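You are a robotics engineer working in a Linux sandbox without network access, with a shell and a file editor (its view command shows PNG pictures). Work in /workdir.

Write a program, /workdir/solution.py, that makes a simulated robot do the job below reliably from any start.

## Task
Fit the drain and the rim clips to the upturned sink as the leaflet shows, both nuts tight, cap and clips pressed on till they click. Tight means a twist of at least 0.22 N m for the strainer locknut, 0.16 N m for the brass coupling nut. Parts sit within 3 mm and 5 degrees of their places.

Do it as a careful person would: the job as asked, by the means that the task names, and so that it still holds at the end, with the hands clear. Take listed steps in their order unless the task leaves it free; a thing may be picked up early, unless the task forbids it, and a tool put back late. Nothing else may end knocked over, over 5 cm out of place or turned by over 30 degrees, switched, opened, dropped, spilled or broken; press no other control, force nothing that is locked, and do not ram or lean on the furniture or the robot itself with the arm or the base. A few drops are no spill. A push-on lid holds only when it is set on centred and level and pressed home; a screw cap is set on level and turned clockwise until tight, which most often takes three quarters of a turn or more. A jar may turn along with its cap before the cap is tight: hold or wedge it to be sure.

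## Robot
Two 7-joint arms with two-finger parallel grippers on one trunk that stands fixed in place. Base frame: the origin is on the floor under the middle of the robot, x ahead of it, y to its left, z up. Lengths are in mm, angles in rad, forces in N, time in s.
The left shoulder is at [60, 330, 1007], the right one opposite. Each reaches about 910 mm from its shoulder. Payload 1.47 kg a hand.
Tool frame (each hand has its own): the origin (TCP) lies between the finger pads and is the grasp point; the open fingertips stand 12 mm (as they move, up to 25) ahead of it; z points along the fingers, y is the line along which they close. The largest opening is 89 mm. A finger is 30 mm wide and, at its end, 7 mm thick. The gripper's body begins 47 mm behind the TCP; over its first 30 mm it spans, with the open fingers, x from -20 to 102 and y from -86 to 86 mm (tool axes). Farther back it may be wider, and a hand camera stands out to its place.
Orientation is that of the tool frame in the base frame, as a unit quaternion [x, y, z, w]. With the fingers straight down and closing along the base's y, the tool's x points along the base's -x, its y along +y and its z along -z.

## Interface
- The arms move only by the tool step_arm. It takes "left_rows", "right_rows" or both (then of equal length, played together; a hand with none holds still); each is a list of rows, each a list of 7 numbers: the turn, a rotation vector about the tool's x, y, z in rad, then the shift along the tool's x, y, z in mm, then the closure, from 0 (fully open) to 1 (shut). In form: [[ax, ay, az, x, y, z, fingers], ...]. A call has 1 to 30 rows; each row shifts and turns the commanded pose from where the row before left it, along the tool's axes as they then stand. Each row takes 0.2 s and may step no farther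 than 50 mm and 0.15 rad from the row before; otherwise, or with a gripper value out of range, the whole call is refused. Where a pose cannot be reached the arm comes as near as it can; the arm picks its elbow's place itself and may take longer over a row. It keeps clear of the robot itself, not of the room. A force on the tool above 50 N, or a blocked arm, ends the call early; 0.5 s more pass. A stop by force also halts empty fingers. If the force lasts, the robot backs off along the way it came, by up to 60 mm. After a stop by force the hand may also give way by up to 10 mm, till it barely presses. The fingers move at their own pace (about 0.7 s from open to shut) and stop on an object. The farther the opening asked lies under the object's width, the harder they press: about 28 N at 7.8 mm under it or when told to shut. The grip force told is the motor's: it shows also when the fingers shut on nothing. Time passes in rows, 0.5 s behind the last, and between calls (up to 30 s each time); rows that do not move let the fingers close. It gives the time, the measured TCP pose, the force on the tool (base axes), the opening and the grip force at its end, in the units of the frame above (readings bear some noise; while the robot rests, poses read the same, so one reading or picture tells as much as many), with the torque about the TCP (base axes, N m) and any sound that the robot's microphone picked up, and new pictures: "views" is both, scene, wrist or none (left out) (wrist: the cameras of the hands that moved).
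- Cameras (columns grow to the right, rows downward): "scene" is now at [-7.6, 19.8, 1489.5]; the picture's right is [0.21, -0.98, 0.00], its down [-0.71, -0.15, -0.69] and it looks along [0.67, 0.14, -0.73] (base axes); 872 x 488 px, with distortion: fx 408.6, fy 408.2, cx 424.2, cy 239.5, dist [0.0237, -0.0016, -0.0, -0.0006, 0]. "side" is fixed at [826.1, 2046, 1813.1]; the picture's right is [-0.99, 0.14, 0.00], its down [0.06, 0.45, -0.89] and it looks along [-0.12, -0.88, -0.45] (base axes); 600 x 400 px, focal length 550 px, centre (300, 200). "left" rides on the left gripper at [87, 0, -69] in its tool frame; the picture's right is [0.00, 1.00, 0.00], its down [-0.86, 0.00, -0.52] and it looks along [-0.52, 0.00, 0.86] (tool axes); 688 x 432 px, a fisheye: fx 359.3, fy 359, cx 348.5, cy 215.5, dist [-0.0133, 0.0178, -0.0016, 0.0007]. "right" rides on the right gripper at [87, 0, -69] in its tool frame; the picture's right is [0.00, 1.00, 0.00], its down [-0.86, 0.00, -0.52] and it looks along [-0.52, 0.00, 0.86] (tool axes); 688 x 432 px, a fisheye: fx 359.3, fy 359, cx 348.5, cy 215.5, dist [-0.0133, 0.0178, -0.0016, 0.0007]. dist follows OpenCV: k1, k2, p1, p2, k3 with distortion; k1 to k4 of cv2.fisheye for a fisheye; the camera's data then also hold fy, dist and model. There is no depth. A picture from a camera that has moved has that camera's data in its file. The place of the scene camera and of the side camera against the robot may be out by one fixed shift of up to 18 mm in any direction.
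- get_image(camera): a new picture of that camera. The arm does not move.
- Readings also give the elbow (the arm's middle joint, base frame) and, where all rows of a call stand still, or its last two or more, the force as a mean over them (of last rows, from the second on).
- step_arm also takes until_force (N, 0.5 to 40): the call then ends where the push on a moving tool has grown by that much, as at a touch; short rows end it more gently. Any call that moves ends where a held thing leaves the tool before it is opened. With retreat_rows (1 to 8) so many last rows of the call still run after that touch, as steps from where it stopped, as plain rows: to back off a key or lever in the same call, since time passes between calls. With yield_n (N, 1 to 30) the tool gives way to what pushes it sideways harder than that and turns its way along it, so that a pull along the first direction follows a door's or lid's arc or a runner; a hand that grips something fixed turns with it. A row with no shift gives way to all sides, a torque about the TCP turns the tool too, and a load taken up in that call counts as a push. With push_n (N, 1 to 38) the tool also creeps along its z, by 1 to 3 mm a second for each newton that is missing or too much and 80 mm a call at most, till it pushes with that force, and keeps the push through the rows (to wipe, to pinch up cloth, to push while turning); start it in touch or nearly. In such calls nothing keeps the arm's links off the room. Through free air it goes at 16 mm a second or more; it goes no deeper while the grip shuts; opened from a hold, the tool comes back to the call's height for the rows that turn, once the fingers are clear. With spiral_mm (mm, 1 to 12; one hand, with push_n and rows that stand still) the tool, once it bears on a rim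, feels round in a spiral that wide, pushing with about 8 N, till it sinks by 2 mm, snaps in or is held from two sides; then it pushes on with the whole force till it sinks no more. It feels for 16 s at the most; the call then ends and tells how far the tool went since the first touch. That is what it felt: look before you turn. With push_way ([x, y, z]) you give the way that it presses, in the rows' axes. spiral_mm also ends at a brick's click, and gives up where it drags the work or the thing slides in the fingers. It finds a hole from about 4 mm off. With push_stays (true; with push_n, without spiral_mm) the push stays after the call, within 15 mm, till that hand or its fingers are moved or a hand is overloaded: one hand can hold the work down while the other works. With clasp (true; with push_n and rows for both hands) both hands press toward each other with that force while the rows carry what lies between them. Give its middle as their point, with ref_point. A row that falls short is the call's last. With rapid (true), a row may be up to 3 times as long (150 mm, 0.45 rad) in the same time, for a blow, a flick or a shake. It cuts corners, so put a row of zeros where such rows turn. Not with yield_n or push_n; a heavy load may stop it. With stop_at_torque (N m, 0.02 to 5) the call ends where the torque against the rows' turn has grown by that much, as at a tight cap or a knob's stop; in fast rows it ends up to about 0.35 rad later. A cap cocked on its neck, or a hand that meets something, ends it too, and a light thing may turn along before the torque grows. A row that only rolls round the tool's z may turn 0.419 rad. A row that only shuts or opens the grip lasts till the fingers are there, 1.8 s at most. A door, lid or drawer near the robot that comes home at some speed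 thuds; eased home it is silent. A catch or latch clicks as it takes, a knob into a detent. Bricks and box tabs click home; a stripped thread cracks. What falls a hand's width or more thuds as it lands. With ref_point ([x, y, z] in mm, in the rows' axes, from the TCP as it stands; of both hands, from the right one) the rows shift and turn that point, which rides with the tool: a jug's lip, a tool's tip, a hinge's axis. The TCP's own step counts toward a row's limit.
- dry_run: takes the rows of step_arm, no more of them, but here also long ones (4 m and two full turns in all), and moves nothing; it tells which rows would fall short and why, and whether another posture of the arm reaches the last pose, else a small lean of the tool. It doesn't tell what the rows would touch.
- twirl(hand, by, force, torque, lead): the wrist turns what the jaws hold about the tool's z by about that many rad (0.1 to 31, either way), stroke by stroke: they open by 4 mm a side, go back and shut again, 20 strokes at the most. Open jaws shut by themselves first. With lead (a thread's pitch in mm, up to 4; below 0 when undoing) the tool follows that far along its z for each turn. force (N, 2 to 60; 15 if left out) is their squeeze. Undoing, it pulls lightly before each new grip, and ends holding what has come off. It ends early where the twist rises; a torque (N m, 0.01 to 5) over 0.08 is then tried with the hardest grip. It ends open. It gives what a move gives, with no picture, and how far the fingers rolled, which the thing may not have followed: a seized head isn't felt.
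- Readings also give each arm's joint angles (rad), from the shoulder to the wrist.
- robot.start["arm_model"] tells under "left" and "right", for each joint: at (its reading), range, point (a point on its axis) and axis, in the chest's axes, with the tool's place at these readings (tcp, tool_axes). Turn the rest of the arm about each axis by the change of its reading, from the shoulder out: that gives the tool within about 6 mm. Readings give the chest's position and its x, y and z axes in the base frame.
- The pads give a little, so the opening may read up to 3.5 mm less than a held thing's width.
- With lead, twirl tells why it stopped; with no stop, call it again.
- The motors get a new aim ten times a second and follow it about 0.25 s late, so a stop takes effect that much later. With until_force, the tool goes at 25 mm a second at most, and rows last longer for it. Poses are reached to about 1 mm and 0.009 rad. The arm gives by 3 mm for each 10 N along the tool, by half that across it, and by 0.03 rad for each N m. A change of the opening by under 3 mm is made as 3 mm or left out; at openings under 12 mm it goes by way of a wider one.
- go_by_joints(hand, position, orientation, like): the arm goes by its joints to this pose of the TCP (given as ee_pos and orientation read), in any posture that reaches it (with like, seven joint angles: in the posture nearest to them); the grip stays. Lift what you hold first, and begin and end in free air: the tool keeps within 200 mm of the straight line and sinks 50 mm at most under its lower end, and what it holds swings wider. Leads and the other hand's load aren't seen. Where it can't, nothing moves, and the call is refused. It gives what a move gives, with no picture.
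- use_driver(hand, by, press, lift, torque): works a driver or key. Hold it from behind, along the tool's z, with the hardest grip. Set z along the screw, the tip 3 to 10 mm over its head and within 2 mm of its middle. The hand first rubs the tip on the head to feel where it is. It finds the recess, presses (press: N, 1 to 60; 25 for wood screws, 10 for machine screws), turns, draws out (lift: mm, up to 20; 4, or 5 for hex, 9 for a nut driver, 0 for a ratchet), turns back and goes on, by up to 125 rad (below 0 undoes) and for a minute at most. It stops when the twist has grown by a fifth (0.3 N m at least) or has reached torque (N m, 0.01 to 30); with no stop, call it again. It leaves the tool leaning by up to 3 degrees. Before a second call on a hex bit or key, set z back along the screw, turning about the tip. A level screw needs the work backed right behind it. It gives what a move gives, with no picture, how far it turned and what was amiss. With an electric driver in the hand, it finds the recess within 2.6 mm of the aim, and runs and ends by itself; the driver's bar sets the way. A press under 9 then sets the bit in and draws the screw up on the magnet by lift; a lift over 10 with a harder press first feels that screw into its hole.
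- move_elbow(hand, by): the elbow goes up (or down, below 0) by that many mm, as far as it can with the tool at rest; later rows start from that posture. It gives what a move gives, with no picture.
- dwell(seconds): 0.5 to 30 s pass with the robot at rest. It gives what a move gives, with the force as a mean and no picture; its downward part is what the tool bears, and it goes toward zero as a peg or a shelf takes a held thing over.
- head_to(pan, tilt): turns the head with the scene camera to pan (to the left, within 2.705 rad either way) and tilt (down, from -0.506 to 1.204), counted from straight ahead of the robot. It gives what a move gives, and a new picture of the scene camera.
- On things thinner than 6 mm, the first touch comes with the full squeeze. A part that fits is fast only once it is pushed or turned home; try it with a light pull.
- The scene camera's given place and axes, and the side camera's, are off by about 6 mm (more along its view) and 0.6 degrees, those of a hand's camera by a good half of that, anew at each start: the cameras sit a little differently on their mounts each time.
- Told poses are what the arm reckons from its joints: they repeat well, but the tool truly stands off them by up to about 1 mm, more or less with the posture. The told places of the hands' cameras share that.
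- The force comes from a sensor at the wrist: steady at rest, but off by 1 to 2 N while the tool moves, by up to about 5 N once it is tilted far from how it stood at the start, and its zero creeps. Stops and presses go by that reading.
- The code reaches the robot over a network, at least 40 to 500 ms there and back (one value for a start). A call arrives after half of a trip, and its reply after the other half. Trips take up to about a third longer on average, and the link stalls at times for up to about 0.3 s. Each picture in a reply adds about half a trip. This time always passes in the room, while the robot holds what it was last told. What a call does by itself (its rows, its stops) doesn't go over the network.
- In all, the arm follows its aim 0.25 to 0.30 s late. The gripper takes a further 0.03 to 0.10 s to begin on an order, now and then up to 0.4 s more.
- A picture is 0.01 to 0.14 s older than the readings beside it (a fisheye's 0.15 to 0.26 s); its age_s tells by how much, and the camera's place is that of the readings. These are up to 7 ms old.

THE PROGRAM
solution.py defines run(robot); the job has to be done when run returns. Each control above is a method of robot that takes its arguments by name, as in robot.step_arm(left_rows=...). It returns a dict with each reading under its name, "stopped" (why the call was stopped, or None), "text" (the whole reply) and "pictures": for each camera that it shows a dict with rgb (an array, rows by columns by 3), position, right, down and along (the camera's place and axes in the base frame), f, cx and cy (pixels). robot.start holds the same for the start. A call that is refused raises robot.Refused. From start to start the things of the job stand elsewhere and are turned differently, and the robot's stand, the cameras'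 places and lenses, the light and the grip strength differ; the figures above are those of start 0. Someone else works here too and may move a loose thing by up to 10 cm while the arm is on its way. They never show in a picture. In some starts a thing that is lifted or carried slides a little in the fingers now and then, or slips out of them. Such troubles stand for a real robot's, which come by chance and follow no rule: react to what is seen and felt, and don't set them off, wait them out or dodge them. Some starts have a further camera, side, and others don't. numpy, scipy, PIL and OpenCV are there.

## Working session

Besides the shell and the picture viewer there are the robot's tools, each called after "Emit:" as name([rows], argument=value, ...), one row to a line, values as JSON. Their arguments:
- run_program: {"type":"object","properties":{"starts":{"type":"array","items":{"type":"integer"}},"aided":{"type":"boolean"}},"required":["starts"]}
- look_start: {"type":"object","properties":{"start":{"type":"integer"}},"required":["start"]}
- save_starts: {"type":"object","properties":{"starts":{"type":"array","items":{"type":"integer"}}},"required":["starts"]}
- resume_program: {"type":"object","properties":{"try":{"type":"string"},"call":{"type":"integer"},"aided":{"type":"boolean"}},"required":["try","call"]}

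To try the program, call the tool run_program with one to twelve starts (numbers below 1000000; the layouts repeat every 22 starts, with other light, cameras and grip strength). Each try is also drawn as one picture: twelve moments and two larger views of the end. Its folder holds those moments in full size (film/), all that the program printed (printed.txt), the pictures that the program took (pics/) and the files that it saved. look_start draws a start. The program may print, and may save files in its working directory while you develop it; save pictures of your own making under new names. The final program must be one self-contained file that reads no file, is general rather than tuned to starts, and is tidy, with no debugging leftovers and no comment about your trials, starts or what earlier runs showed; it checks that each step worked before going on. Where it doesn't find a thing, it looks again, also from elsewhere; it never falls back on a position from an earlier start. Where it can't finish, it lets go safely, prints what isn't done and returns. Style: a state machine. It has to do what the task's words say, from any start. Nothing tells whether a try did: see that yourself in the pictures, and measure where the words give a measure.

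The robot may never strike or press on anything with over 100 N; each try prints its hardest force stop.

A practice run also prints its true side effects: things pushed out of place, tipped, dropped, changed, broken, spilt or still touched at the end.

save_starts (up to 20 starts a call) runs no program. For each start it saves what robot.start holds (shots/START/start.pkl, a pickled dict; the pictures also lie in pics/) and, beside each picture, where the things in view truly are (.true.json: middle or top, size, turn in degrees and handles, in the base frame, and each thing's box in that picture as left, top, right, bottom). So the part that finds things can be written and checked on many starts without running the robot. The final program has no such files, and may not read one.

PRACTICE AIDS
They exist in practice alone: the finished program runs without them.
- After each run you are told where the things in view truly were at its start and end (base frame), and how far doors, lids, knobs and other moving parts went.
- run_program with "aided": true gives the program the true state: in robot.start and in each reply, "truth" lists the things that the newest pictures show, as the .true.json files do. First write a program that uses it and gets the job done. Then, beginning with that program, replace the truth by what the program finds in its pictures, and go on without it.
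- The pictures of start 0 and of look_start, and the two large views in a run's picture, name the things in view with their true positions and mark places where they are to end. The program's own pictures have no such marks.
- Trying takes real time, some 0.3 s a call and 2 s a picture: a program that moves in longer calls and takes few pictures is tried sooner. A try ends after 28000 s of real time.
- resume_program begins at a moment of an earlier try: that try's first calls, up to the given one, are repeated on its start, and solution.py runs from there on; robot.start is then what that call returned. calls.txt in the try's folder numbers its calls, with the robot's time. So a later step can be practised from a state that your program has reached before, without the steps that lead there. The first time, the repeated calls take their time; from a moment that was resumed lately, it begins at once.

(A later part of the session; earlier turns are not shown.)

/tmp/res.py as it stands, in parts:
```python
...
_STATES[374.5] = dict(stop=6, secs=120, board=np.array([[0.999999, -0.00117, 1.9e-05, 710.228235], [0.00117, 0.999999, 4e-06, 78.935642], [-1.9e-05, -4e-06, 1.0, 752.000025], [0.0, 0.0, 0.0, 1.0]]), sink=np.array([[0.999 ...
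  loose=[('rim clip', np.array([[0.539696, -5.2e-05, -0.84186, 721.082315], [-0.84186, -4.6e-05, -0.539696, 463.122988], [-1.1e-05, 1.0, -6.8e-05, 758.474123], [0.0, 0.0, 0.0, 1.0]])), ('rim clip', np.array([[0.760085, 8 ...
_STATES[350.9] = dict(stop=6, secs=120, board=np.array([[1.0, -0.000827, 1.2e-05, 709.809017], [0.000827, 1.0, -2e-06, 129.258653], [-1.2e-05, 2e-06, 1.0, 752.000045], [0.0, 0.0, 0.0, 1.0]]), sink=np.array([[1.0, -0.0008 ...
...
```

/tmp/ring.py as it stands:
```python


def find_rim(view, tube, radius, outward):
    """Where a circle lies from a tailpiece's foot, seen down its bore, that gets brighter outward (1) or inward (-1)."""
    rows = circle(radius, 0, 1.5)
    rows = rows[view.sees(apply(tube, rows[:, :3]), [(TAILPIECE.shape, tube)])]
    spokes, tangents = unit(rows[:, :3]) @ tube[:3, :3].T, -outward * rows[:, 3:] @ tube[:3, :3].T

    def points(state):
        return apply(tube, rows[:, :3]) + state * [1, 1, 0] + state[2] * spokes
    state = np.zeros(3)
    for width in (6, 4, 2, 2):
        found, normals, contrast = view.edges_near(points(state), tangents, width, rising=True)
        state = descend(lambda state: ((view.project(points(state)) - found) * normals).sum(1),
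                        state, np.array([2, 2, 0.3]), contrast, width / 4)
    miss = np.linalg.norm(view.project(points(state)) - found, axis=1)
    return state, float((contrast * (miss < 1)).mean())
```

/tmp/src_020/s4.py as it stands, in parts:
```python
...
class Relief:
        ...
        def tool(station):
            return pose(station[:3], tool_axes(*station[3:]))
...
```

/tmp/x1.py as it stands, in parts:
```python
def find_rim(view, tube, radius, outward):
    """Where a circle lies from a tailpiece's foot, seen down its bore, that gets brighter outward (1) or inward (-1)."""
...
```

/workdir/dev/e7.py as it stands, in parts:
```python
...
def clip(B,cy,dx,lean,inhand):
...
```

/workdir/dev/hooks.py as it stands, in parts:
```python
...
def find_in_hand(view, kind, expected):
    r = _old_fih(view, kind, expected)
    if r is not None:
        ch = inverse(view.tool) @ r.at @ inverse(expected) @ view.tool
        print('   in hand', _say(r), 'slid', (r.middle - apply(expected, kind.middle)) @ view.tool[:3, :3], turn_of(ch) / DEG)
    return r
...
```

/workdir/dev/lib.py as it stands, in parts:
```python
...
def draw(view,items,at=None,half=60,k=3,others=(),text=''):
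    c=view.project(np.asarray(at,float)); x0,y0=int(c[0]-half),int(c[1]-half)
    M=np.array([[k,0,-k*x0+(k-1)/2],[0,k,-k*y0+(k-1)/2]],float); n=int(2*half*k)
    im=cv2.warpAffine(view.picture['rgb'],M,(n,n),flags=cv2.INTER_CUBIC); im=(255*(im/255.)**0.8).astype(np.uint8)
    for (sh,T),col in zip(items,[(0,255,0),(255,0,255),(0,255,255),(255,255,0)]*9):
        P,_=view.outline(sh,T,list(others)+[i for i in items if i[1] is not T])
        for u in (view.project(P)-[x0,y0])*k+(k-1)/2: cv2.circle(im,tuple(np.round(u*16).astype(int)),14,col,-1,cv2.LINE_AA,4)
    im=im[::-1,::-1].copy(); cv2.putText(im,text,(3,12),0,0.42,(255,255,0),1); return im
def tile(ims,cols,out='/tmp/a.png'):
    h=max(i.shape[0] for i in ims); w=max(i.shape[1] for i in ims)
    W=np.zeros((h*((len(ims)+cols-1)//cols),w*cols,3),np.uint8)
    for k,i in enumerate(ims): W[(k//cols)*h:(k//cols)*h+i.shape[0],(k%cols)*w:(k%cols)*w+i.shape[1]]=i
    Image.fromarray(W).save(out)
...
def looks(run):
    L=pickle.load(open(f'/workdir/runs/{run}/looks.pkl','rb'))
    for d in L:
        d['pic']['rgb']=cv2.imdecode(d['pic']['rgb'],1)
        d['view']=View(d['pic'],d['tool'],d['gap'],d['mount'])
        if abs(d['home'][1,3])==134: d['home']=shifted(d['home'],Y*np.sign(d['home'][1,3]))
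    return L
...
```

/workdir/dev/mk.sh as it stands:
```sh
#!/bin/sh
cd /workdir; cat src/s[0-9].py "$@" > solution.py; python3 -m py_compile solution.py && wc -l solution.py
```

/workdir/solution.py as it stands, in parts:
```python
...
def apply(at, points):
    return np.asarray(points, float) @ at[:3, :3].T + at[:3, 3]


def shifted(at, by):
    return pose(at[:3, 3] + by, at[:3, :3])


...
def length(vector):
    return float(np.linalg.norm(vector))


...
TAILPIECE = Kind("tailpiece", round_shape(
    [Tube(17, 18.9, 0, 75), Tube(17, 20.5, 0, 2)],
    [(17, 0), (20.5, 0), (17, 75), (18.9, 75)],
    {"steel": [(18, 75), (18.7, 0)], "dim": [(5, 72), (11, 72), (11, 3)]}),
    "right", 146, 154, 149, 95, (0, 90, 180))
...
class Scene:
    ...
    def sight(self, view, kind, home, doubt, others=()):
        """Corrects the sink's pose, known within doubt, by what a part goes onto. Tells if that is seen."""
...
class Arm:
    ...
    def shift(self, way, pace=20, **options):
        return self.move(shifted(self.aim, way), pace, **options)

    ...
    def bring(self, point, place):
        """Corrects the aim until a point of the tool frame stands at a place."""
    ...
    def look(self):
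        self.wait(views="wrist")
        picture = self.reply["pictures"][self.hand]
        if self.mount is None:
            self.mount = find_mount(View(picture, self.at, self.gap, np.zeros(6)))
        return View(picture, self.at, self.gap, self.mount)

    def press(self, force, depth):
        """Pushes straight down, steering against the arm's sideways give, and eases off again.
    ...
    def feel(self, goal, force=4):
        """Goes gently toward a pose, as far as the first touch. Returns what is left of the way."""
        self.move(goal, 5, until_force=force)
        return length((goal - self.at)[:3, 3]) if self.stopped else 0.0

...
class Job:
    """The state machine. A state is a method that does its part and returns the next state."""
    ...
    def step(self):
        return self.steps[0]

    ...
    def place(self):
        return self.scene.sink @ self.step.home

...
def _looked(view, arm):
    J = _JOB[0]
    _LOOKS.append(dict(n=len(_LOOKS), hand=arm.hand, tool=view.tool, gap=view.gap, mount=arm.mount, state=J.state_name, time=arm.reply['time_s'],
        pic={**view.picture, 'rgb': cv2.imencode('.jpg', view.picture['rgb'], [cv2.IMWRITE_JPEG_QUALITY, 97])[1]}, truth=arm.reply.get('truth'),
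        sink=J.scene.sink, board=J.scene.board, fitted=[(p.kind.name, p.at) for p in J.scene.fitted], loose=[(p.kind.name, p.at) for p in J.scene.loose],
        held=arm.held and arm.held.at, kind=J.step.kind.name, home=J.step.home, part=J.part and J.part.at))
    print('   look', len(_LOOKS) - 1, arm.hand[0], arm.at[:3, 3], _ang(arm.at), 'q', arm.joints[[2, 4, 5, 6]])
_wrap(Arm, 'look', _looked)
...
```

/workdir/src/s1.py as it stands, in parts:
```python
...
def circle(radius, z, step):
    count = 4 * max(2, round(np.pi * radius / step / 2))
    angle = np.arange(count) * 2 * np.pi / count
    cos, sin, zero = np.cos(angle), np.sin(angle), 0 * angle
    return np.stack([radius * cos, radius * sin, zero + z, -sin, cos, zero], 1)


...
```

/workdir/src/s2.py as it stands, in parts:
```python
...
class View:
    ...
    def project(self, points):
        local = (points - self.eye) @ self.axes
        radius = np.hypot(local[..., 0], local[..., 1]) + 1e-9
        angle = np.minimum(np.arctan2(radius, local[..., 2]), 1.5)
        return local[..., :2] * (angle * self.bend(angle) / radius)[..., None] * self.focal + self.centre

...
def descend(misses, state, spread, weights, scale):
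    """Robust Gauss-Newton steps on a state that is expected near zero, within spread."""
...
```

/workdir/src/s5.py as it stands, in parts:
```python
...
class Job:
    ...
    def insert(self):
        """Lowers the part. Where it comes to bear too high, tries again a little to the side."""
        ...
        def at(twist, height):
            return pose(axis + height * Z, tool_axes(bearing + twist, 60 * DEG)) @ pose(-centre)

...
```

Emit:
resume_program(try="026_start87", call=141, aided=true)

```text
start 87: the program ran to its end; ended at 424 s after 66 calls; force stops 0; side effects: none; picture: runs/028_start87/film.png
truly, at the start (base frame, mm): rubber drain gasket middle [590.0, 345.0, 762.0], turned -90.0 degrees; fiber friction ring middle [590.0, 437.0, 761.0], turned -90.0 degrees; flanged tailpiece washer middle [685.0, 437.0, 766.0], turned -90.0 degrees; chrome tailpiece middle [685.0, -85.0, 789.0], turned -90.0 degrees; strainer locknut middle [685.0, 345.0, 766.0], turned -90.0 degrees; brass coupling nut middle [781.0, -112.0, 760.0], turned -25.0 degrees; pipe dust cap middle [590.0, -85.0, 760.0], turned -90.0 degrees; sink rim clip middle [714.0, 490.0, 759.0], turned -28.0 degrees; sink rim clip middle [730.0, 572.0, 753.0], turned 90.0 degrees; sink rim clip middle [552.0, -254.0, 759.0], turned 149.0 degrees; sink rim clip middle [705.0, -155.0, 759.0], turned -124.0 degrees; upturned bar sink middle [710.0, 130.0, 824.0], turned -90.0 degrees
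truly, at the end (base frame, mm): rubber drain gasket middle [711.0, 130.0, 854.0], turned -112.0 degrees; fiber friction ring middle [710.0, 130.0, 857.0], turned -124.0 degrees; flanged tailpiece washer middle [710.0, 129.0, 900.0], turned -120.0 degrees; chrome tailpiece middle [709.0, 130.0, 936.0], turned -83.0 degrees; strainer locknut middle [710.0, 130.0, 865.0], turned -116.0 degrees; brass coupling nut middle [781.0, -112.0, 760.0], turned -25.0 degrees; pipe dust cap middle [590.0, -85.0, 760.0], turned -90.0 degrees; sink rim clip middle [714.0, 490.0, 759.0], turned -28.0 degrees; sink rim clip middle [730.0, 573.0, 752.0], turned 90.0 degrees; sink rim clip middle [552.0, -254.0, 759.0], turned 149.0 degrees; sink rim clip middle [705.0, -155.0, 759.0], turned -124.0 degrees; upturned bar sink middle [710.0, 130.0, 824.0], turned -91.0 degrees; sink kit board middle [710.0, 130.0, 750.0], turned -90.0 degrees; sink leaflet middle [1046.0, 129.0, 873.0], turned -84.0 degrees
 824.0]]
373 push_on
   look 3 r [703.2 124.5 974.9] 35/46/-1 q [-0.2  0.3  0.2 -0.2]
   ring washer [-9. -7.  3.] 0.83 foot [-0. -1.  3.] 0.96 off [-9. -6.  0.] foot at [710.5 129.4 157.5] f [ 0.2 -0.3 -1.1] sl 0.2
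   feel left 6.9 [702.5 124.6 971.7] f [-0.2 -0.1  0.3] part [709.9 129.5 154.3]
   look 4 r [702.5 124.6 971.7] 35/46/-1 q [-0.2  0.3  0.2 -0.2]
   ring washer [-3.  6. 17.] 0.95 foot [-0.  0.  4.] 0.62 off [-3.  5.  0.] foot at [709.9 129.5 154.3] f [ 0.1 -0.3  0.3] sl 0.2
   feel left 9.0 [701.3 123.9 973.9] f [ 1.1  0.3 -0.6] part [708.7 129.2 156.6]
   look 5 r [701.2 124.  973.9] 35/46/0 q [-0.2  0.3  0.2 -0.2]
   ring washer [-4.  4. 17.] 1.00 foot [-1.  1.  5.] 0.65 off [-3.  3.  0.] foot at [708.6 129.3 156.6] f [ 1.1  0.2 -0.9] sl 0.2
   feel left 8.8 [701.7 124.3 973.7] f [ 0.9  0.2 -0.1] part [709.1 129.5 156.3]
   look 6 r [701.7 124.3 973.7] 35/46/0 q [-0.2  0.3  0.2 -0.2]
   ring washer [-5.  3. 17.] 1.00 foot [-2.  1.  5.] 0.66 off [-3.  2.  0.] foot at [709.1 129.5 156.3] f [ 0.9  0.2 -0.2] sl 0.1
   feel left 9.1 [701.  124.1 974. ] f [ 0.4 -0.6  0.2] part [708.4 129.3 156.6]
   look 7 r [701.  124.1 974. ] 35/46/0 q [-0.2  0.3  0.2 -0.2]
   ring washer [-4.  4. 17.] 1.00 foot [-1.  1.  5.] 0.65 off [-3.  2.  0.] foot at [708.5 129.1 156.6] f [ 0.4 -0.7  0. ] sl 0.1
   feel left 9.4 [700.1 125.4 974.3] f [ 0.3 -0.6  0.6] part [707.6 129.9 156.9]
   look 8 r [700.1 125.5 974.3] 35/46/-1 q [-0.2  0.3  0.2 -0.2]
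   ring washer [-4.  3. 17.] 0.98 foot [-1.  1.  5.] 0.68 off [-2.  2.  0.] foot at [707.6 130.1 156.9] f [ 0.5 -0.6  0.4] sl 0.4
   press 22 10.4 [ -3.2   0.  -36. ] [700.7 125.5 966.1] clicks 0
   look 9 r [700.6 125.6 966.1] 35/46/-1 q [-0.2  0.3  0.2 -0.2]
   ring washer [14. 14.  3.] 0.29 foot [-21. -16.   4.] 0.33 off [35. 30. -0.] foot at [708.1 130.5 148.7] f [2.2 0.4 0.3] sl 0.2
401 release
405 inspect
   look 10 r [ 685.8  111.4 1014.8] 36/46/0 q [-0.2  0.3  0.3 -0.2]
   on_place tailpiece [709.1 130.4 939. ] sl 1 sc 0.82 err [ 0.1  0.4 -0. ] tilt 1
407 press_home
   feel left 7.1 [ 705.9  127.1 1005.4] f [ 0.1 -0.3  1.1]  
   press 26 3.3 [ -2.2   0.1 -28. ] [ 706.7  125.4 1004.4] clicks 0
!! tailpiece, press_home: it does not go home
419 recover
421 inspect
   look 11 r [ 686.1  111.8 1015. ] 35/46/0 q [-0.2  0.2  0.3 -0.2]
   on_place tailpiece [708.4 130.9 936.5] sl 0 sc 0.80 err [-0.6  0.9  0.5] tilt 2
tailpiece fitted

END 424.2 left: ['coupling nut', 'cap', 'rim clip', 'rim clip', 'rim clip', 'rim clip']
```

```bash
cd /workdir; ls runs | tail -4; cat > /tmp/v3.py <<'EOF'
import sys; sys.path.insert(0,'/workdir/dev')
from lib import *
ims=[]
for r,ns in (('027_start74',(1,2,3,4,5,6)),('028_start87',(1,3,4,5,8,9))):
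    L=looks(r)
    for n in ns:
        d=L[n]; v=d['view']; at=v.tool@d['held']
        ims.append(draw(v,[],at=at[:3,3],half=46,k=3.6,text=r[-2:]+' look %d'%n))
tile(ims,4)
EOF
python3 /tmp/v3.py
```

```text
026_start85
026_start87
027_start74
028_start87
```

View /tmp/a.png

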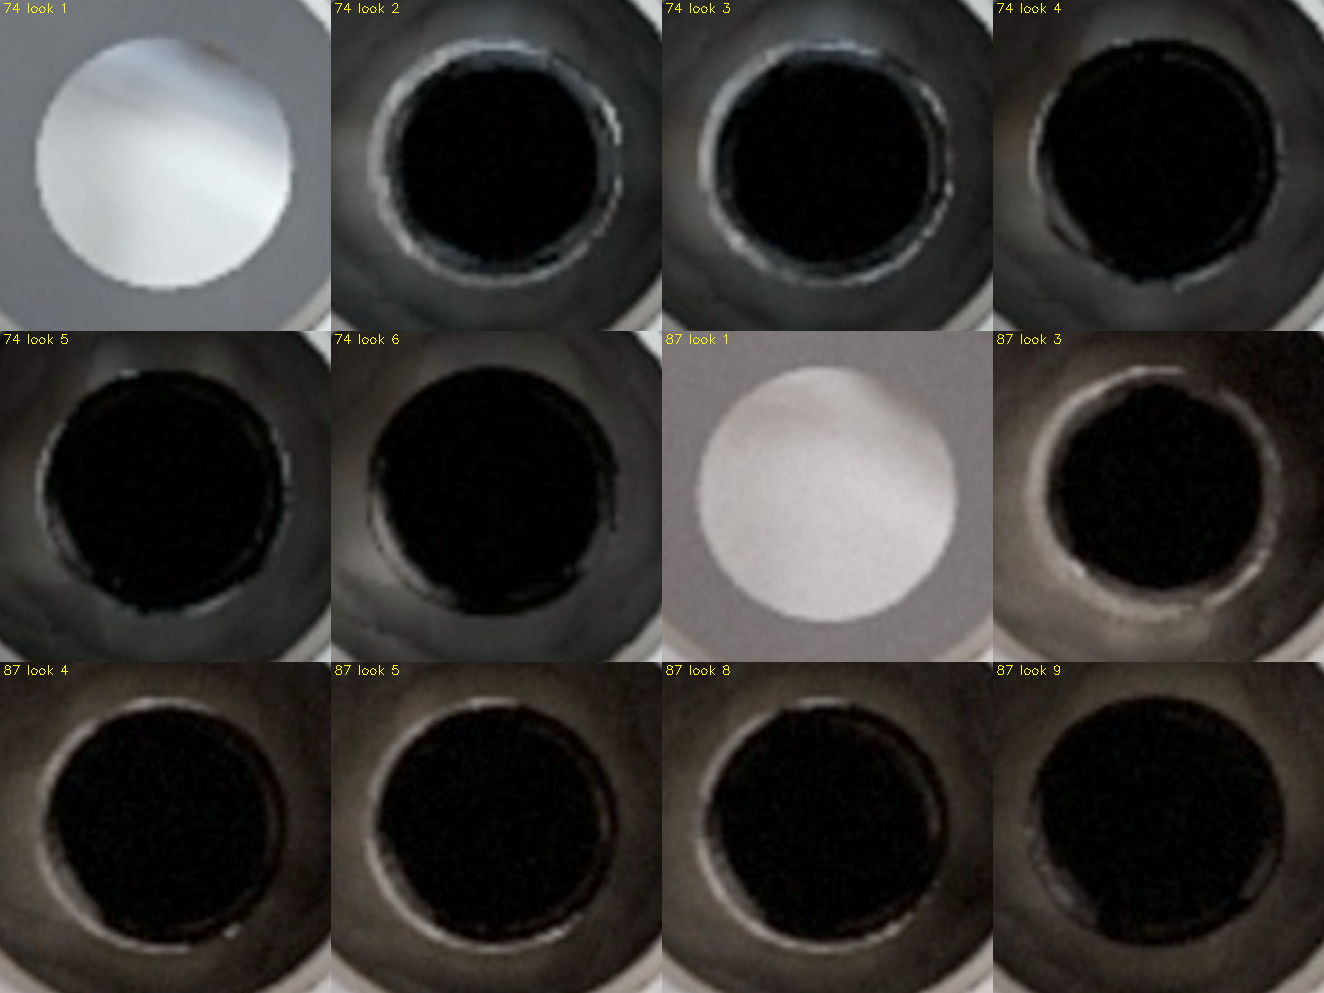

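```bash
cd /workdir; cat /tmp/ring.py > /tmp/x1.py; cat >> /tmp/x1.py <<'EOF'

def _measure(self):
    arm = self.arm
    view = arm.look()
    tube = view.tool @ arm.held.at
    b, qb = find_rim(view, tube, 17, -1)
    tube = shifted(tube, b * [1, 1, 0])
    before = self.scene.sink
    self.scene.sight(view, TAILPIECE, self.step.home, 1.4, [(TAILPIECE.shape, tube)])
    print('   foot', np.round(b * 10), 'washer', self.scene.sink[:2, 3] - b[:2], 'foot at', apply(arm.at, arm.held.at[:3, 3]) - [0, 0, 752])
    return self.scene.sink[:3, 3] - b * [1, 1, 0]

def push_on(self):
    arm, foot, centre = self.arm, self.arm.held.at[:3, 3], self.scene.sink[:3, 3]
    for level, dx, dy in ((22, 0, 0), (14, 1, -1), (14, 0, 0), (9, -1, 0), (9, 0, 0), (5, 0, 1), (5, 0, 0)):
        arm.bring(foot, centre + [dx, dy, TAILPIECE.entry + level])
        target = _measure(self)
    for level in (3.5, 2.2, 1.2, 1.2, 1.2, 1.2, 1.2):
        miss = target + (TAILPIECE.entry + level) * Z - apply(arm.at, foot)
        print('   miss', miss, 'f', arm.force)
        if level < 2 and length(miss[:2]) < 0.3 and abs(miss[2]) < 0.7:
            break
        arm.shift(miss * [0.8, 0.8, 1])
    arm.feel(shifted(arm.aim, -6 * Z), 3)
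    for k in range(3):
        miss = (target - apply(arm.at, foot)) * [1, 1, 0]
        print('   touch miss', miss, 'f', arm.force)
        if length(miss) < 0.35:
            break
        arm.shift(miss)
    arm.press(22, apply(arm.at, foot)[2] - self.place[2, 3] - 0.5)
    print('   end', apply(arm.at, foot) - target)
    return self.release
Job.push_on = push_on
EOF
python3 dev/resume.py 026_start74:tail:approach:6:120,026_start67:tail:approach:6:120,026_start87:tail:approach:6:120,026_start80:tail:approach:6:120,026_start69:tail:approach:6:120 /tmp/x1.py; sed -i "s/state='approach'/state='plan'/; s/print('   look', len/0 and print('   look', len/" solution.py
```

```text
2136 solution.py
026_start74 call 165 time 374.5 approach tailpiece
026_start67 call 143 time 350.9 approach tailpiece
026_start87 call 141 time 348.7 approach tailpiece
026_start80 call 159 time 372.4 approach tailpiece
026_start69 call 171 time 388.9 approach tailpiece
```

Emit:
resume_program(try="026_start87", call=141, aided=true)

```text
start 87: the program ran to its end; ended at 474 s after 44 calls; force stops 0; side effects: none; picture: runs/029_start87/film.png
truly, at the start (base frame, mm): rubber drain gasket middle [590.0, 345.0, 762.0], turned -90.0 degrees; fiber friction ring middle [590.0, 437.0, 761.0], turned -90.0 degrees; flanged tailpiece washer middle [685.0, 437.0, 766.0], turned -90.0 degrees; chrome tailpiece middle [685.0, -85.0, 789.0], turned -90.0 degrees; strainer locknut middle [685.0, 345.0, 766.0], turned -90.0 degrees; brass coupling nut middle [781.0, -112.0, 760.0], turned -25.0 degrees; pipe dust cap middle [590.0, -85.0, 760.0], turned -90.0 degrees; sink rim clip middle [714.0, 490.0, 759.0], turned -28.0 degrees; sink rim clip middle [730.0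, 572.0, 753.0], turned 90.0 degrees; sink rim clip middle [552.0, -254.0, 759.0], turned 149.0 degrees; sink rim clip middle [705.0, -155.0, 759.0], turned -124.0 degrees; upturned bar sink middle [710.0, 130.0, 824.0], turned -90.0 degrees
truly, at the end (base frame, mm): rubber drain gasket middle [711.0, 130.0, 854.0], turned -112.0 degrees; fiber friction ring middle [710.0, 130.0, 857.0], turned -124.0 degrees; flanged tailpiece washer middle [709.0, 130.0, 900.0], turned -120.0 degrees; chrome tailpiece middle [687.0, -84.0, 789.0], turned -90.0 degrees; strainer locknut middle [710.0, 130.0, 865.0], turned -116.0 degrees; brass coupling nut middle [781.0, -112.0, 760.0], turned -25.0 degrees; pipe dust cap middle [590.0, -85.0, 760.0], turned -90.0 degrees; sink rim clip middle [714.0, 490.0, 759.0], turned -28.0 degrees; sink rim clip middle [730.0, 573.0, 752.0], turned 90.0 degrees; sink rim clip middle [552.0, -255.0, 759.0], turned 149.0 degrees; sink rim clip middle [705.0, -155.0, 759.0], turned -124.0 degrees; upturned bar sink middle [710.0, 130.0, 824.0], turned -91.0 degrees; sink kit board middle [710.0, 130.0, 750.0], turned -90.0 degrees; sink leaflet middle [1046.0, 129.0, 873.0], turned -84.0 degrees
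30.6 158. ]
   in hand tailpiece [709.3 131.  946.2] sl 0 sc 0.84 err [ 0.3 -0.   0.2] tilt 0 slid [-0.2 -0.3 -0. ] [ 0.3 -0.2  0.3]
   sight True [710.2 129.5 752. ] 0.1 [[710.0, 130.0, 824.0]]
372 push_on
!! tailpiece, push_on: the arm fell short
372 recover
374 carry
   in hand tailpiece [632.6  74.6 959.8] sl 1 sc 0.49 err [-0.4 -0.4  0.8] tilt 1 slid [ 0.2  0.2 -0.1] [-0.2  0.1 -0.2]
   sight True [709.7 130.1 752. ] 0.1 [[710.0, 130.0, 824.0]]
377 align
   feel left 0.0 [703.  125.1 976.8] f [-0.1 -0.2 -0.6] part [710.3 129.4 159.2]
   in hand tailpiece [710.  129.6 948.6] sl 1 sc 0.83 err [ 0.  -0.4  0.6] tilt 1 slid [-0.1  0.   0. ] [ 0. -0.  0.]
   sight True [710.4 129.8 752. ] 0.1 [[710.0, 130.0, 824.0]]
385 push_on
!! tailpiece, push_on: the arm fell short
385 recover
387 carry
   in hand tailpiece [633.7  74.4 959.6] sl 0 sc 0.48 err [-0.3 -0.6  0.6] tilt 0 slid [ 0.1  0.  -0.1] [-0.  0. -0.]
   sight True [709.8 130.2 752. ] 0.1 [[710.0, 130.0, 824.0]]
389 align
   feel left 0.0 [703.8 124.2 976.5] f [-0.1 -0.4 -0.6] part [710.8 129.1 159. ]
   in hand tailpiece [710.7 129.2 948. ] sl 0 sc 0.83 err [-0.3 -0.8  1. ] tilt 0 slid [-0.1  0.   0.1] [ 0. -0.  0.]
   sight True [710.2 130.7 752. ] 0.1 [[710.0, 130.0, 824.0]]
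397 push_on
!! tailpiece, push_on: the arm fell short
397 recover
399 set_down
   feel left 4.6 [679.9 -87.7 818.2] f [ 0.   0.2 -0.4] part [687.8 -83.4   0.7]
409 step_back
409 inspect
   on_place flanged washer [708.8 129.5 898.9] sl 1 sc 0.84 err [-0.2 -0.5 -1.1] tilt 0
flanged washer fitted
418 begin
418 search
   survey rim cl [714.5 490.8] 0.70; rim cl [730.1 572.3] 0.70; tailpi [688.1 -83.3] 0.55; coupli [ 781.9 -111.8] 0.87; cap [590.3 -85.1] 0.71; rim cl [ 551.9 -254.4] 0.75; rim cl [ 706.5 -154.1] 0.74; rim cl [ 500.1 -146.9] 0.38
   survey rim cl [714.5 490.8] 0.70; rim cl [730.1 572.3] 0.70; tailpi [688.1 -83.3] 0.55; coupli [ 781.9 -111.8] 0.87; cap [590.3 -85.1] 0.71; rim cl [ 551.9 -254.4] 0.75; rim cl [ 706.5 -154.1] 0.74; rim cl [ 500.1 -146.9] 0.38; tailpi [671.2 229.7] 0.74
424 plan
424 approach right 0/60/0 w 41.0 c 0.2 stage
   study None
!! tailpiece, approach: it is not where it was seen
458 recover
465 plan
465 approach right 26/46/0 w 38 c 0.0 
   swing right [ 660.2  -96.9 1040.8] [ 0.4  0.1  0.   2.   0.3  0.2 -0.3]  off 0.01
   study tailpiece [687.8 -83.6 789.5] sl 0 sc 0.88 err [0.8 0.4 0.5] tilt 0

END 474.1 left: ['tailpiece', 'coupling nut', 'cap', 'rim clip', 'rim clip', 'rim clip', 'rim clip']
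```

Emit:
resume_program(try="026_start80", call=159, aided=true)

```text
start 80: the program ran to its end; ended at 532 s after 48 calls; force stops 0; side effects: none; picture: runs/030_start80/film.png
truly, at the start (base frame, mm): rubber drain gasket middle [590.0, 345.0, 762.0], turned -90.0 degrees; fiber friction ring middle [590.0, 437.0, 761.0], turned -90.0 degrees; flanged tailpiece washer middle [685.0, 437.0, 766.0], turned -90.0 degrees; chrome tailpiece middle [685.0, -85.0, 789.0], turned -90.0 degrees; strainer locknut middle [685.0, 345.0, 766.0], turned -90.0 degrees; brass coupling nut middle [768.0, -78.0, 760.0], turned -62.0 degrees; pipe dust cap middle [590.0, -85.0, 760.0], turned -90.0 degrees; sink rim clip middle [747.0, 508.0, 759.0], turned 106.0 degrees; sink rim clip middle [742.0, 325.0, 759.0], turned 42.0 degrees; sink rim clip middle [742.0, -231.0, 759.0], turned 18.0 degrees; sink rim clip middle [707.0, -157.0, 759.0], turned -123.0 degrees
truly, at the end (base frame, mm): rubber drain gasket middle [710.0, 130.0, 854.0], turned -107.0 degrees; fiber friction ring middle [710.0, 129.0, 857.0], turned -119.0 degrees; flanged tailpiece washer middle [710.0, 130.0, 900.0], turned -119.0 degrees; chrome tailpiece middle [686.0, -84.0, 789.0], turned -93.0 degrees; strainer locknut middle [710.0, 130.0, 865.0], turned -113.0 degrees; brass coupling nut middle [768.0, -78.0, 760.0], turned -62.0 degrees; pipe dust cap middle [590.0, -85.0, 760.0], turned -90.0 degrees; sink rim clip middle [747.0, 508.0, 759.0], turned 106.0 degrees; sink rim clip middle [742.0, 325.0, 759.0], turned 42.0 degrees; sink rim clip middle [742.0, -231.0, 759.0], turned 18.0 degrees; sink rim clip middle [707.0, -157.0, 759.0], turned -122.0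 degrees; upturned bar sink middle [710.0, 130.0, 824.0], turned -90.0 degrees; sink kit board middle [710.0, 130.0, 750.0], turned -90.0 degrees; sink leaflet middle [1061.0, 217.0, 873.0], turned -78.0 degrees
0.1 -0.6] [0.4 0.1 0.4]
   sight True [711.8 130.3 752. ] 0.1 [[710.0, 130.0, 824.0]]
400 push_on
!! tailpiece, push_on: the arm fell short
400 recover
401 carry
   in hand tailpiece [634.4  75.2 959.9] sl 0 sc 0.49 err [ 1.4 -1.8  0.9] tilt 1 slid [ 0.2  0.  -0.1] [-0.   0.2 -0. ]
   sight True [711.8 129.  752. ] 0.1 [[710.0, 130.0, 824.0]]
406 align
   feel left 0.0 [705.4 125.2 976.7] f [-0.8  0.  -0.5] part [712.2 129.4 158.6]
   in hand tailpiece [711.8 129.6 947.8] sl 0 sc 0.79 err [ 0.8 -1.4  0.8] tilt 1 slid [-0.3 -0.   0.1] [ 0.1 -0.2  0.1]
   sight True [712.3 129.  752. ] 0.1 [[710.0, 130.0, 824.0]]
414 push_on
!! tailpiece, push_on: the arm fell short
414 recover
416 carry
   in hand tailpiece [634.7  74.6 959.5] sl 0 sc 0.49 err [ 0.7 -1.4  0.5] tilt 1 slid [ 0.2  0.  -0.1] [-0.1  0.2 -0.1]
   sight True [711.6 129.7 752. ] 0.1 [[710.0, 130.0, 824.0]]
419 align
   feel left 0.0 [705.4 124.5 976.5] f [-0.6  0.1 -0.3] part [712.2 128.8 158.3]
   in hand tailpiece [712.2 128.9 947.4] sl 0 sc 0.80 err [ 1.2 -2.1  0.4] tilt 1 slid [-0.1 -0.   0.1] [ 0.1 -0.1  0.1]
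   sight True [711.3 129.2 752. ] 0.1 [[710.0, 130.0, 824.0]]
427 push_on
!! tailpiece, push_on: the arm fell short
427 recover
429 set_down
   feel left 3.2 [679.4 -89.7 818.5] f [-0.5  0.2  0. ] part [686.6 -85.6   0.1]
438 step_back
438 inspect
   on_place flanged washer [709.5 130.4 900.4] sl 0 sc 0.84 err [-0.5  0.4  0.4] tilt 0
flanged washer fitted
447 begin
447 search
   survey rim cl [740.7 325.5] 0.70; rim cl [745.5 508.8] 0.70; tailpi [687.7 -82.6] 0.57; coupli [770.1 -77.2] 0.84; cap [591.4 -83.6] 0.72; rim cl [ 709.4 -156.4] 0.75; rim cl [ 744.  -229.9] 0.72; rim cl [ 499.5 -145.1] 0.40
   survey rim cl [740.7 325.5] 0.70; rim cl [745.5 508.8] 0.70; tailpi [687.7 -82.6] 0.57; coupli [770.1 -77.2] 0.84; cap [591.4 -83.6] 0.72; rim cl [ 709.4 -156.4] 0.75; rim cl [ 744.  -229.9] 0.72; rim cl [ 499.5 -145.1] 0.40; tailpi [692.8 233.8] 0.80
456 plan
456 approach right 180/-44/-15 w 38 c 5.1 
   study tailpiece [699.7 251.9 893.1] sl 25 sc 0.52 err [ 13.7 335.9 104.1] tilt 0
   study tailpiece [688.6 239.5 885.4] sl 67 sc 0.54 err [  2.6 323.5  96.4] tilt 0
   study tailpiece [693.3 230.8 872.4] sl 90 sc 0.47 err [  7.3 314.8  83.4] tilt 0
   study tailpiece [710.6 229.6 884. ] sl 70 sc 0.40 err [ 24.6 313.6  95. ] tilt 0
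!! tailpiece, approach: its pose is not clear
524 recover

END 532.2 left: ['tailpiece', 'coupling nut', 'cap', 'rim clip', 'rim clip', 'rim clip', 'rim clip']
```

Emit:
resume_program(try="026_start74", call=165, aided=true)

```text
start 74: the program ran to its end; ended at 504 s after 51 calls; force stops 0; side effects: sink pipe is still touched; picture: runs/031_start74/film.png
truly, at the start (base frame, mm): rubber drain gasket middle [590.0, 295.0, 762.0], turned -90.0 degrees; fiber friction ring middle [590.0, 387.0, 761.0], turned -90.0 degrees; flanged tailpiece washer middle [685.0, 387.0, 766.0], turned -90.0 degrees; chrome tailpiece middle [738.0, -175.0, 789.0], turned -33.0 degrees; strainer locknut middle [685.0, 295.0, 766.0], turned -90.0 degrees; brass coupling nut middle [590.0, -227.0, 760.0], turned -90.0 degrees; pipe dust cap middle [590.0, -135.0, 760.0], turned -90.0 degrees; sink rim clip middle [647.0, 460.0, 759.0], turned -51.0 degrees; sink rim clip middle [704.0, 451.0, 759.0], turned -147.0 degrees; sink rim clip middle [561.0, -337.0, 759.0], turned -4.0 degrees; sink rim clip middle [735.0, -100.0, 759.0], turned 138.0 degrees
truly, at the end (base frame, mm): rubber drain gasket middle [710.0, 81.0, 854.0], turned -70.0 degrees; fiber friction ring middle [709.0, 80.0, 857.0], turned -99.0 degrees; flanged tailpiece washer middle [709.0, 81.0, 900.0], turned -110.0 degrees; chrome tailpiece middle [709.0, 80.0, 947.0], turned -15.0 degrees; strainer locknut middle [709.0, 81.0, 865.0], turned -159.0 degrees; brass coupling nut middle [590.0, -227.0, 760.0], turned -90.0 degrees; pipe dust cap middle [590.0, -135.0, 760.0], turned -90.0 degrees; sink rim clip middle [647.0, 460.0, 759.0], turned -51.0 degrees; sink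 rim clip middle [704.0, 451.0, 759.0], turned -147.0 degrees; sink rim clip middle [561.0, -337.0, 759.0], turned -4.0 degrees; sink rim clip middle [735.0, -100.0, 759.0], turned 138.0 degrees; upturned bar sink middle [709.0, 81.0, 824.0], turned -90.0 degrees; sink kit board middle [710.0, 80.0, 750.0], turned -90.0 degrees; sink leaflet middle [1020.0, 133.0, 873.0], turned -97.0 degrees
 0.  -0.1] [-0.  -0.1 -0. ]
   sight True [708.7  80.4 752. ] 0.1 [[709.0, 81.0, 824.0]]
404 align
   feel left 0.0 [700.8  75.5 975.3] f [-0.1  0.1 -0.1] part [709.3  80.6 158.1]
   in hand tailpiece [709.1  80.6 947.4] sl 0 sc 0.87 err [ 0.1 -0.4  0.4] tilt 0 slid [-0.1  0.   0.1] [-0.   0.1 -0. ]
   sight True [708.6  80.1 752. ] 0.1 [[709.0, 81.0, 824.0]]
412 push_on
!! tailpiece, push_on: the arm fell short
412 recover
414 carry
   in hand tailpiece [627.   31.8 959.4] sl 0 sc 0.51 err [ 0.  -0.2  0.4] tilt 0 slid [ 0.1 -0.  -0.1] [ 0. -0.  0.]
   sight True [709.   80.3 752. ] 0.1 [[709.0, 81.0, 824.0]]
417 align
   feel left 0.0 [701.8  75.2 974.6] f [ 0.   0.5 -0.4] part [710.3  80.3 157.4]
   in hand tailpiece [710.1  80.2 946.7] sl 0 sc 0.87 err [ 0.1 -0.8  0.7] tilt 0 slid [-0.1  0.   0. ] [-0.  -0.1 -0. ]
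   sight True [709.1  80.  752. ] 0.1 [[709.0, 81.0, 824.0]]
425 push_on
!! tailpiece, push_on: the arm fell short
425 recover
426 set_down
   feel left 4.2 [ 730.1 -176.7  817.7] f [0.3 0.8 0.2] part [ 739.6 -174.6    0.4]
437 step_back
437 inspect
   on_place flanged washer [708.9  80.4 900.6] sl 0 sc 0.86 err [-0.1 -0.6  0.6] tilt 0
flanged washer fitted
446 begin
446 search
   survey rim cl [703.4 451.8] 0.70; rim cl [646.2 460.4] 0.70; tailpi [ 739.  -173.4] 0.64; coupli [ 589.1 -226.4] 0.85; cap [ 589.5 -134.7] 0.64; rim cl [734.3 -99. ] 0.85
   survey rim cl [703.4 451.8] 0.70; rim cl [646.2 460.4] 0.70; coupli [ 589.1 -226.4] 0.85; cap [ 589.5 -134.7] 0.64; rim cl [734.3 -99. ] 0.85; tailpi [ 739.  -173.4] 0.64
454 plan
454 approach right 13/46/0 w 38 c 0.0 
   study tailpiece [ 739.7 -174.5  789.5] sl 0 sc 0.90 err [-0.3 -0.5  0.5] tilt 0
478 grasp
   feel left 0.0 [ 730.6 -176.1  818.6] f [0.1 0.3 0.2]  
   shut 38 38.0
485 lift
   feel left 0.0 [ 729.1 -177.9  838.7] f [ 0.1  0.4 -0.3] part [ 738.1 -175.7   20.1]
486 carry
   in hand tailpiece [625.3  31.  960.2] sl 0 sc 0.52 err [ 0.3 -0.   0.2] tilt 0 slid [ 0.4 -0.  -0.3] [-0.1 -0.1 -0.1]
   sight True [708.9  80.2 752. ] 0.1 [[709.0, 81.0, 824.0]]
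494 align
   feel left 0.0 [698.1  73.1 977.3] f [0.  0.4 0. ] part [706.1  77.9 159.2]
   not there [-2.7 -2.3  1.2] [ 0.5  0.6  0.1  1.6 -0.3  0.2  0.3]
   in hand tailpiece [709.2  79.3 947.2] sl 0 sc 0.88 err [ 0.2 -0.7  0.2] tilt 0 slid [-0.2  0.2  0.1] [-0.2 -0.  -0.2]
   sight True [709.   79.6 752. ] 0.1 [[709.0, 81.0, 824.0]]

END 503.8 left: ['tailpiece', 'coupling nut', 'cap', 'rim clip', 'rim clip', 'rim clip', 'rim clip']
```

```bash
cd /workdir; cat > /tmp/v4.py <<'EOF'
import sys; sys.path.insert(0,'/workdir/dev')
from lib import *
import pickle
def rim(view, middle, radius, sign, log, reach=3.0, free=0.5):
    spokes=circle(1,0,0.1)[:,:3]
    state=np.zeros(3)
    for reach in (reach,1.2,0.8):
        steps=np.arange(-reach-1,reach+1.01,0.1)
        pts=middle+state*[1,1,0]+(radius+state[2]+steps)[None,:,None]*spokes[:,None]
        px=view.project(pts).astype(np.float32)
        prof=cv2.remap(view.image.mean(2),px[...,0],px[...,1],cv2.INTER_LINEAR)
        prof=gaussian_filter1d(prof,0.7,axis=0,mode='wrap')
        if log: prof=np.log(prof+log)
        sl=sign*gaussian_filter1d(prof,3,axis=1,order=1)[:,10:-10]
        r=steps[10:-10][sl.argmax(1)]; w=np.clip(sl.max(1)/np.median(sl.max(1)),0,1)
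        A=np.c_[spokes[:,:2],np.ones(len(spokes))]; base=state.copy()
        state=descend(lambda s: A@(s-base)-r,state,np.array([2,2,free]),w*10,0.4)
    return state,np.median(abs(A@(state-base)-r))
ims=[];D=[]
for r in ('027_start74','031_start74','028_start87','029_start87','030_start80'):
    for d in looks(r):
        if d['kind']=='tailpiece' and d['held'] is not None and (d['state']=='align' or (d['state']=='push_on' and d['n']==3)):
            v=d['view']; at=find_in_hand(v,TAILPIECE,v.tool@d['held']).at; f=at[:3,3]
            b,qb=rim(v,f,17,-1,0,1.2)
            out=[]
            for z,log in ((894,4),(894,10),(906,10),(906,0)):
                m=np.array([*f[:2],z]); a,qa=rim(v,m,14.4,1,log)
                out.append('%s r%+.1f q%.2f'%((m+a)[:2]-b[:2]*0,a[2],qa))
            print(r[-2:],'z %.1f'%(f[2]-752),'cam',(v.eye-f)[:2].round(0),'foot',b.round(1),'%.2f'%qb,'|',' | '.join(out))
            ims.append(draw(v,[],at=f,half=44,k=3,text=r[-2:]+' look %d'%d['n']))
tile(ims,5)
EOF
python3 /tmp/v4.py; sed -n 155,186p runs/026_start66/printed.txt | cut -c1-250
```

```text
74 z 159.1 cam [0. 3.] foot [-0.2  0.2  0.2] 0.10 | [708.75  79.72] r+0.0 q0.19 | [708.71  79.68] r+0.1 q0.20 | [708.74  79.86] r-0.7 q0.18 | [708.84  80.  ] r+1.6 q0.16
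74 z 157.3 cam [0. 3.] foot [-0.1  0.5  0.3] 0.10 | [708.78  79.55] r+0.3 q0.17 | [708.9   78.76] r+1.0 q0.20 | [709.11  79.  ] r+0.1 q0.28 | [708.9   80.15] r+1.5 q0.09
74 z 158.4 cam [1. 2.] foot [-0.2 -0.2  0.3] 0.08 | [707.18  81.1 ] r+1.2 q0.20 | [707.19  80.94] r+1.4 q0.19 | [707.23  81.06] r+0.4 q0.18 | [707.38  80.95] r+0.9 q0.27
74 z 157.9 cam [0. 2.] foot [-0.1 -0.2  0.2] 0.09 | [708.76  80.86] r+1.0 q0.38 | [708.63  80.86] r+1.3 q0.28 | [708.74  80.99] r+0.3 q0.28 | [708.73  80.06] r+1.6 q0.10
74 z 157.2 cam [0. 2.] foot [-0.2  0.3  0.3] 0.10 | [709.65  80.63] r+1.1 q0.31 | [709.8   80.35] r+1.3 q0.34 | [710.08  80.03] r+0.4 q0.37 | [709.09  80.13] r+1.4 q0.27
74 z 157.7 cam [1. 3.] foot [-0.3  0.4  0.2] 0.09 | [708.87  79.35] r+0.1 q0.10 | [709.05  79.23] r+0.4 q0.18 | [709.72  78.92] r+0.0 q0.20 | [708.89  79.92] r+1.6 q0.10
87 z 157.8 cam [4. 4.] foot [-0.1 -0.1  0.3] 0.05 | [708.94 129.54] r-0.1 q0.22 | [708.94 129.52] r+0.0 q0.26 | [709.23 129.79] r-0.9 q0.27 | [709.29 129.99] r+1.4 q0.17
87 z 157.5 cam [4. 4.] foot [-0.   0.   0.3] 0.10 | [709.08 129.45] r+0.1 q0.19 | [709.04 129.41] r+0.3 q0.17 | [709.49 128.61] r+0.1 q0.26 | [709.56 128.63] r+0.7 q0.18
87 z 156.7 cam [5. 3.] foot [ 0.4 -0.4  0.3] 0.09 | [709.19 129.66] r+0.2 q0.19 | [709.18 129.59] r+0.3 q0.16 | [708.38 130.76] r+0.3 q0.32 | [709.24 130.21] r+1.6 q0.10
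87 z 159.1 cam [3. 5.] foot [-0.1  0.   0.3] 0.10 | [709.24 129.37] r-0.1 q0.10 | [709.26 129.35] r+0.1 q0.11 | [709.5  129.64] r-0.8 q0.10 | [709.09 128.39] r+0.6 q0.23
87 z 158.5 cam [4. 3.] foot [-0.1 -0.   0.2] 0.10 | [709.06 129.5 ] r-0.1 q0.11 | [708.99 129.43] r+0.1 q0.18 | [709.36 129.14] r-0.5 q0.32 | [710.14 129.64] r+1.1 q0.31
80 z 159.8 cam [ 2. -2.] foot [-0.   0.2  0.3] 0.10 | [710.96 129.44] r-0.4 q0.20 | [710.93 129.45] r-0.2 q0.23 | [711.12 129.28] r-1.1 q0.21 | [710.84 128.82] r-0.3 q0.20
80 z 158.3 cam [2. 1.] foot [0.  0.  0.3] 0.10 | [710.88 129.35] r-0.2 q0.20 | [710.85 129.32] r-0.0 q0.29 | [711.03 129.39] r-0.9 q0.29 | [711.98 129.57] r+0.7 q0.25
80 z 157.9 cam [2. 1.] foot [0.  0.1 0.3] 0.19 | [711.01 128.88] r-0.0 q0.09 | [711.02 128.88] r+0.1 q0.10 | [711.21 128.95] r-0.8 q0.10 | [712.02 128.87] r+0.8 q0.21
   look 20 l [705.4 132.1 984.3] -15/6/0 q [ 0.  -0.   1.3  0. ]
   on_place flanged washer [711.  129.1 901.4] sl 0 sc 0.85 err [ 1.  -0.9  1.4] tilt 0
flanged washer fitted
432 begin
432 search
   look 21 r [ 614.9 -140.5 1025.2] 0/31/0 q [ 0.4 -0.4  0.6  0.6]
   survey rim cl [781.8 425.5] 0.66; rim cl [572.7 570.8] 0.54; tailpi [762.9 -77.7] 0.51; coupli [ 588.8 -176.5] 0.88; cap [588.6 -84.7] 0.79; rim cl [ 764.4 -134.5] 0.84; rim cl [ 703.6 -291.6] 0.58
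440 plan
440 approach right 13/60/0 w 38 c 0.0 
   look 22 r [725.6 -85.4 857.2] 13/60/0 q [ 0.3 -2.6  0.3  2.5]
   study None
!! tailpiece, approach: it is not where it was seen
452 recover
456 plan
456 search
   look 23 r [ 616.1 -140.9 1024.7] 0/31/0 q [ 0.3 -0.4  0.6  0.6]
   survey rim cl [781.8 425.5] 0.66; rim cl [572.7 570.8] 0.54; tailpi [ 675.8 -119.6] 0.63; coupli [ 589.5 -176.6] 0.86; cap [589.6 -85.2] 0.71; rim cl [ 765.2 -134.4] 0.83; rim cl [ 704.5 -291.6] 0.60
   survey rim cl [781.8 425.5] 0.66; rim cl [572.7 570.8] 0.54; tailpi [ 675.8 -119.6] 0.63; coupli [ 589.5 -176.6] 0.86; cap [589.6 -85.2] 0.71; rim cl [ 765.2 -134.4] 0.83; rim cl [ 704.5 -291.6] 0.60; tailpi [688.5 230.2] 0.73
460 plan
460 approach right -1/60/0 w 41.0 c 0.3 stage
   look 24 r [650.3 230.6 923.9] -1/60/0 q [ 0.2 -1.4  0.9  1.7]
   study tailpiece [676.2 221.3 876.5] sl 99 sc 0.57 err [  0.2 341.3  87.5] tilt 0
   look 25 r [661.6 192.5 936.6] 86/55/-21 q [ 1.3 -1.   0.3 -0.7]
   study tailpiece [684.7 214.4 885.3] sl 116 sc 0.46 err [  8.7 334.4  96.3] tilt 0
   look 26 r [642.3 212.2 929.1] -3/71/15 q [-1.2 -0.1  0.2  1.7]
   study None
!! tailpiece, approach: it is not where it was seen
512 recover
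520 plan
520 approach right 14/60/0 w 38 c 0.0 
   look 27 r [ 640.3 -128.4  855.5] 14/60/0 q [-1.3 -0.5 -0.9  1.3]
   study tailpiece [ 675.6 -120.1  789.6] sl 0 sc 0.75 err [-0.4 -0.1  0.6] tilt 0
```

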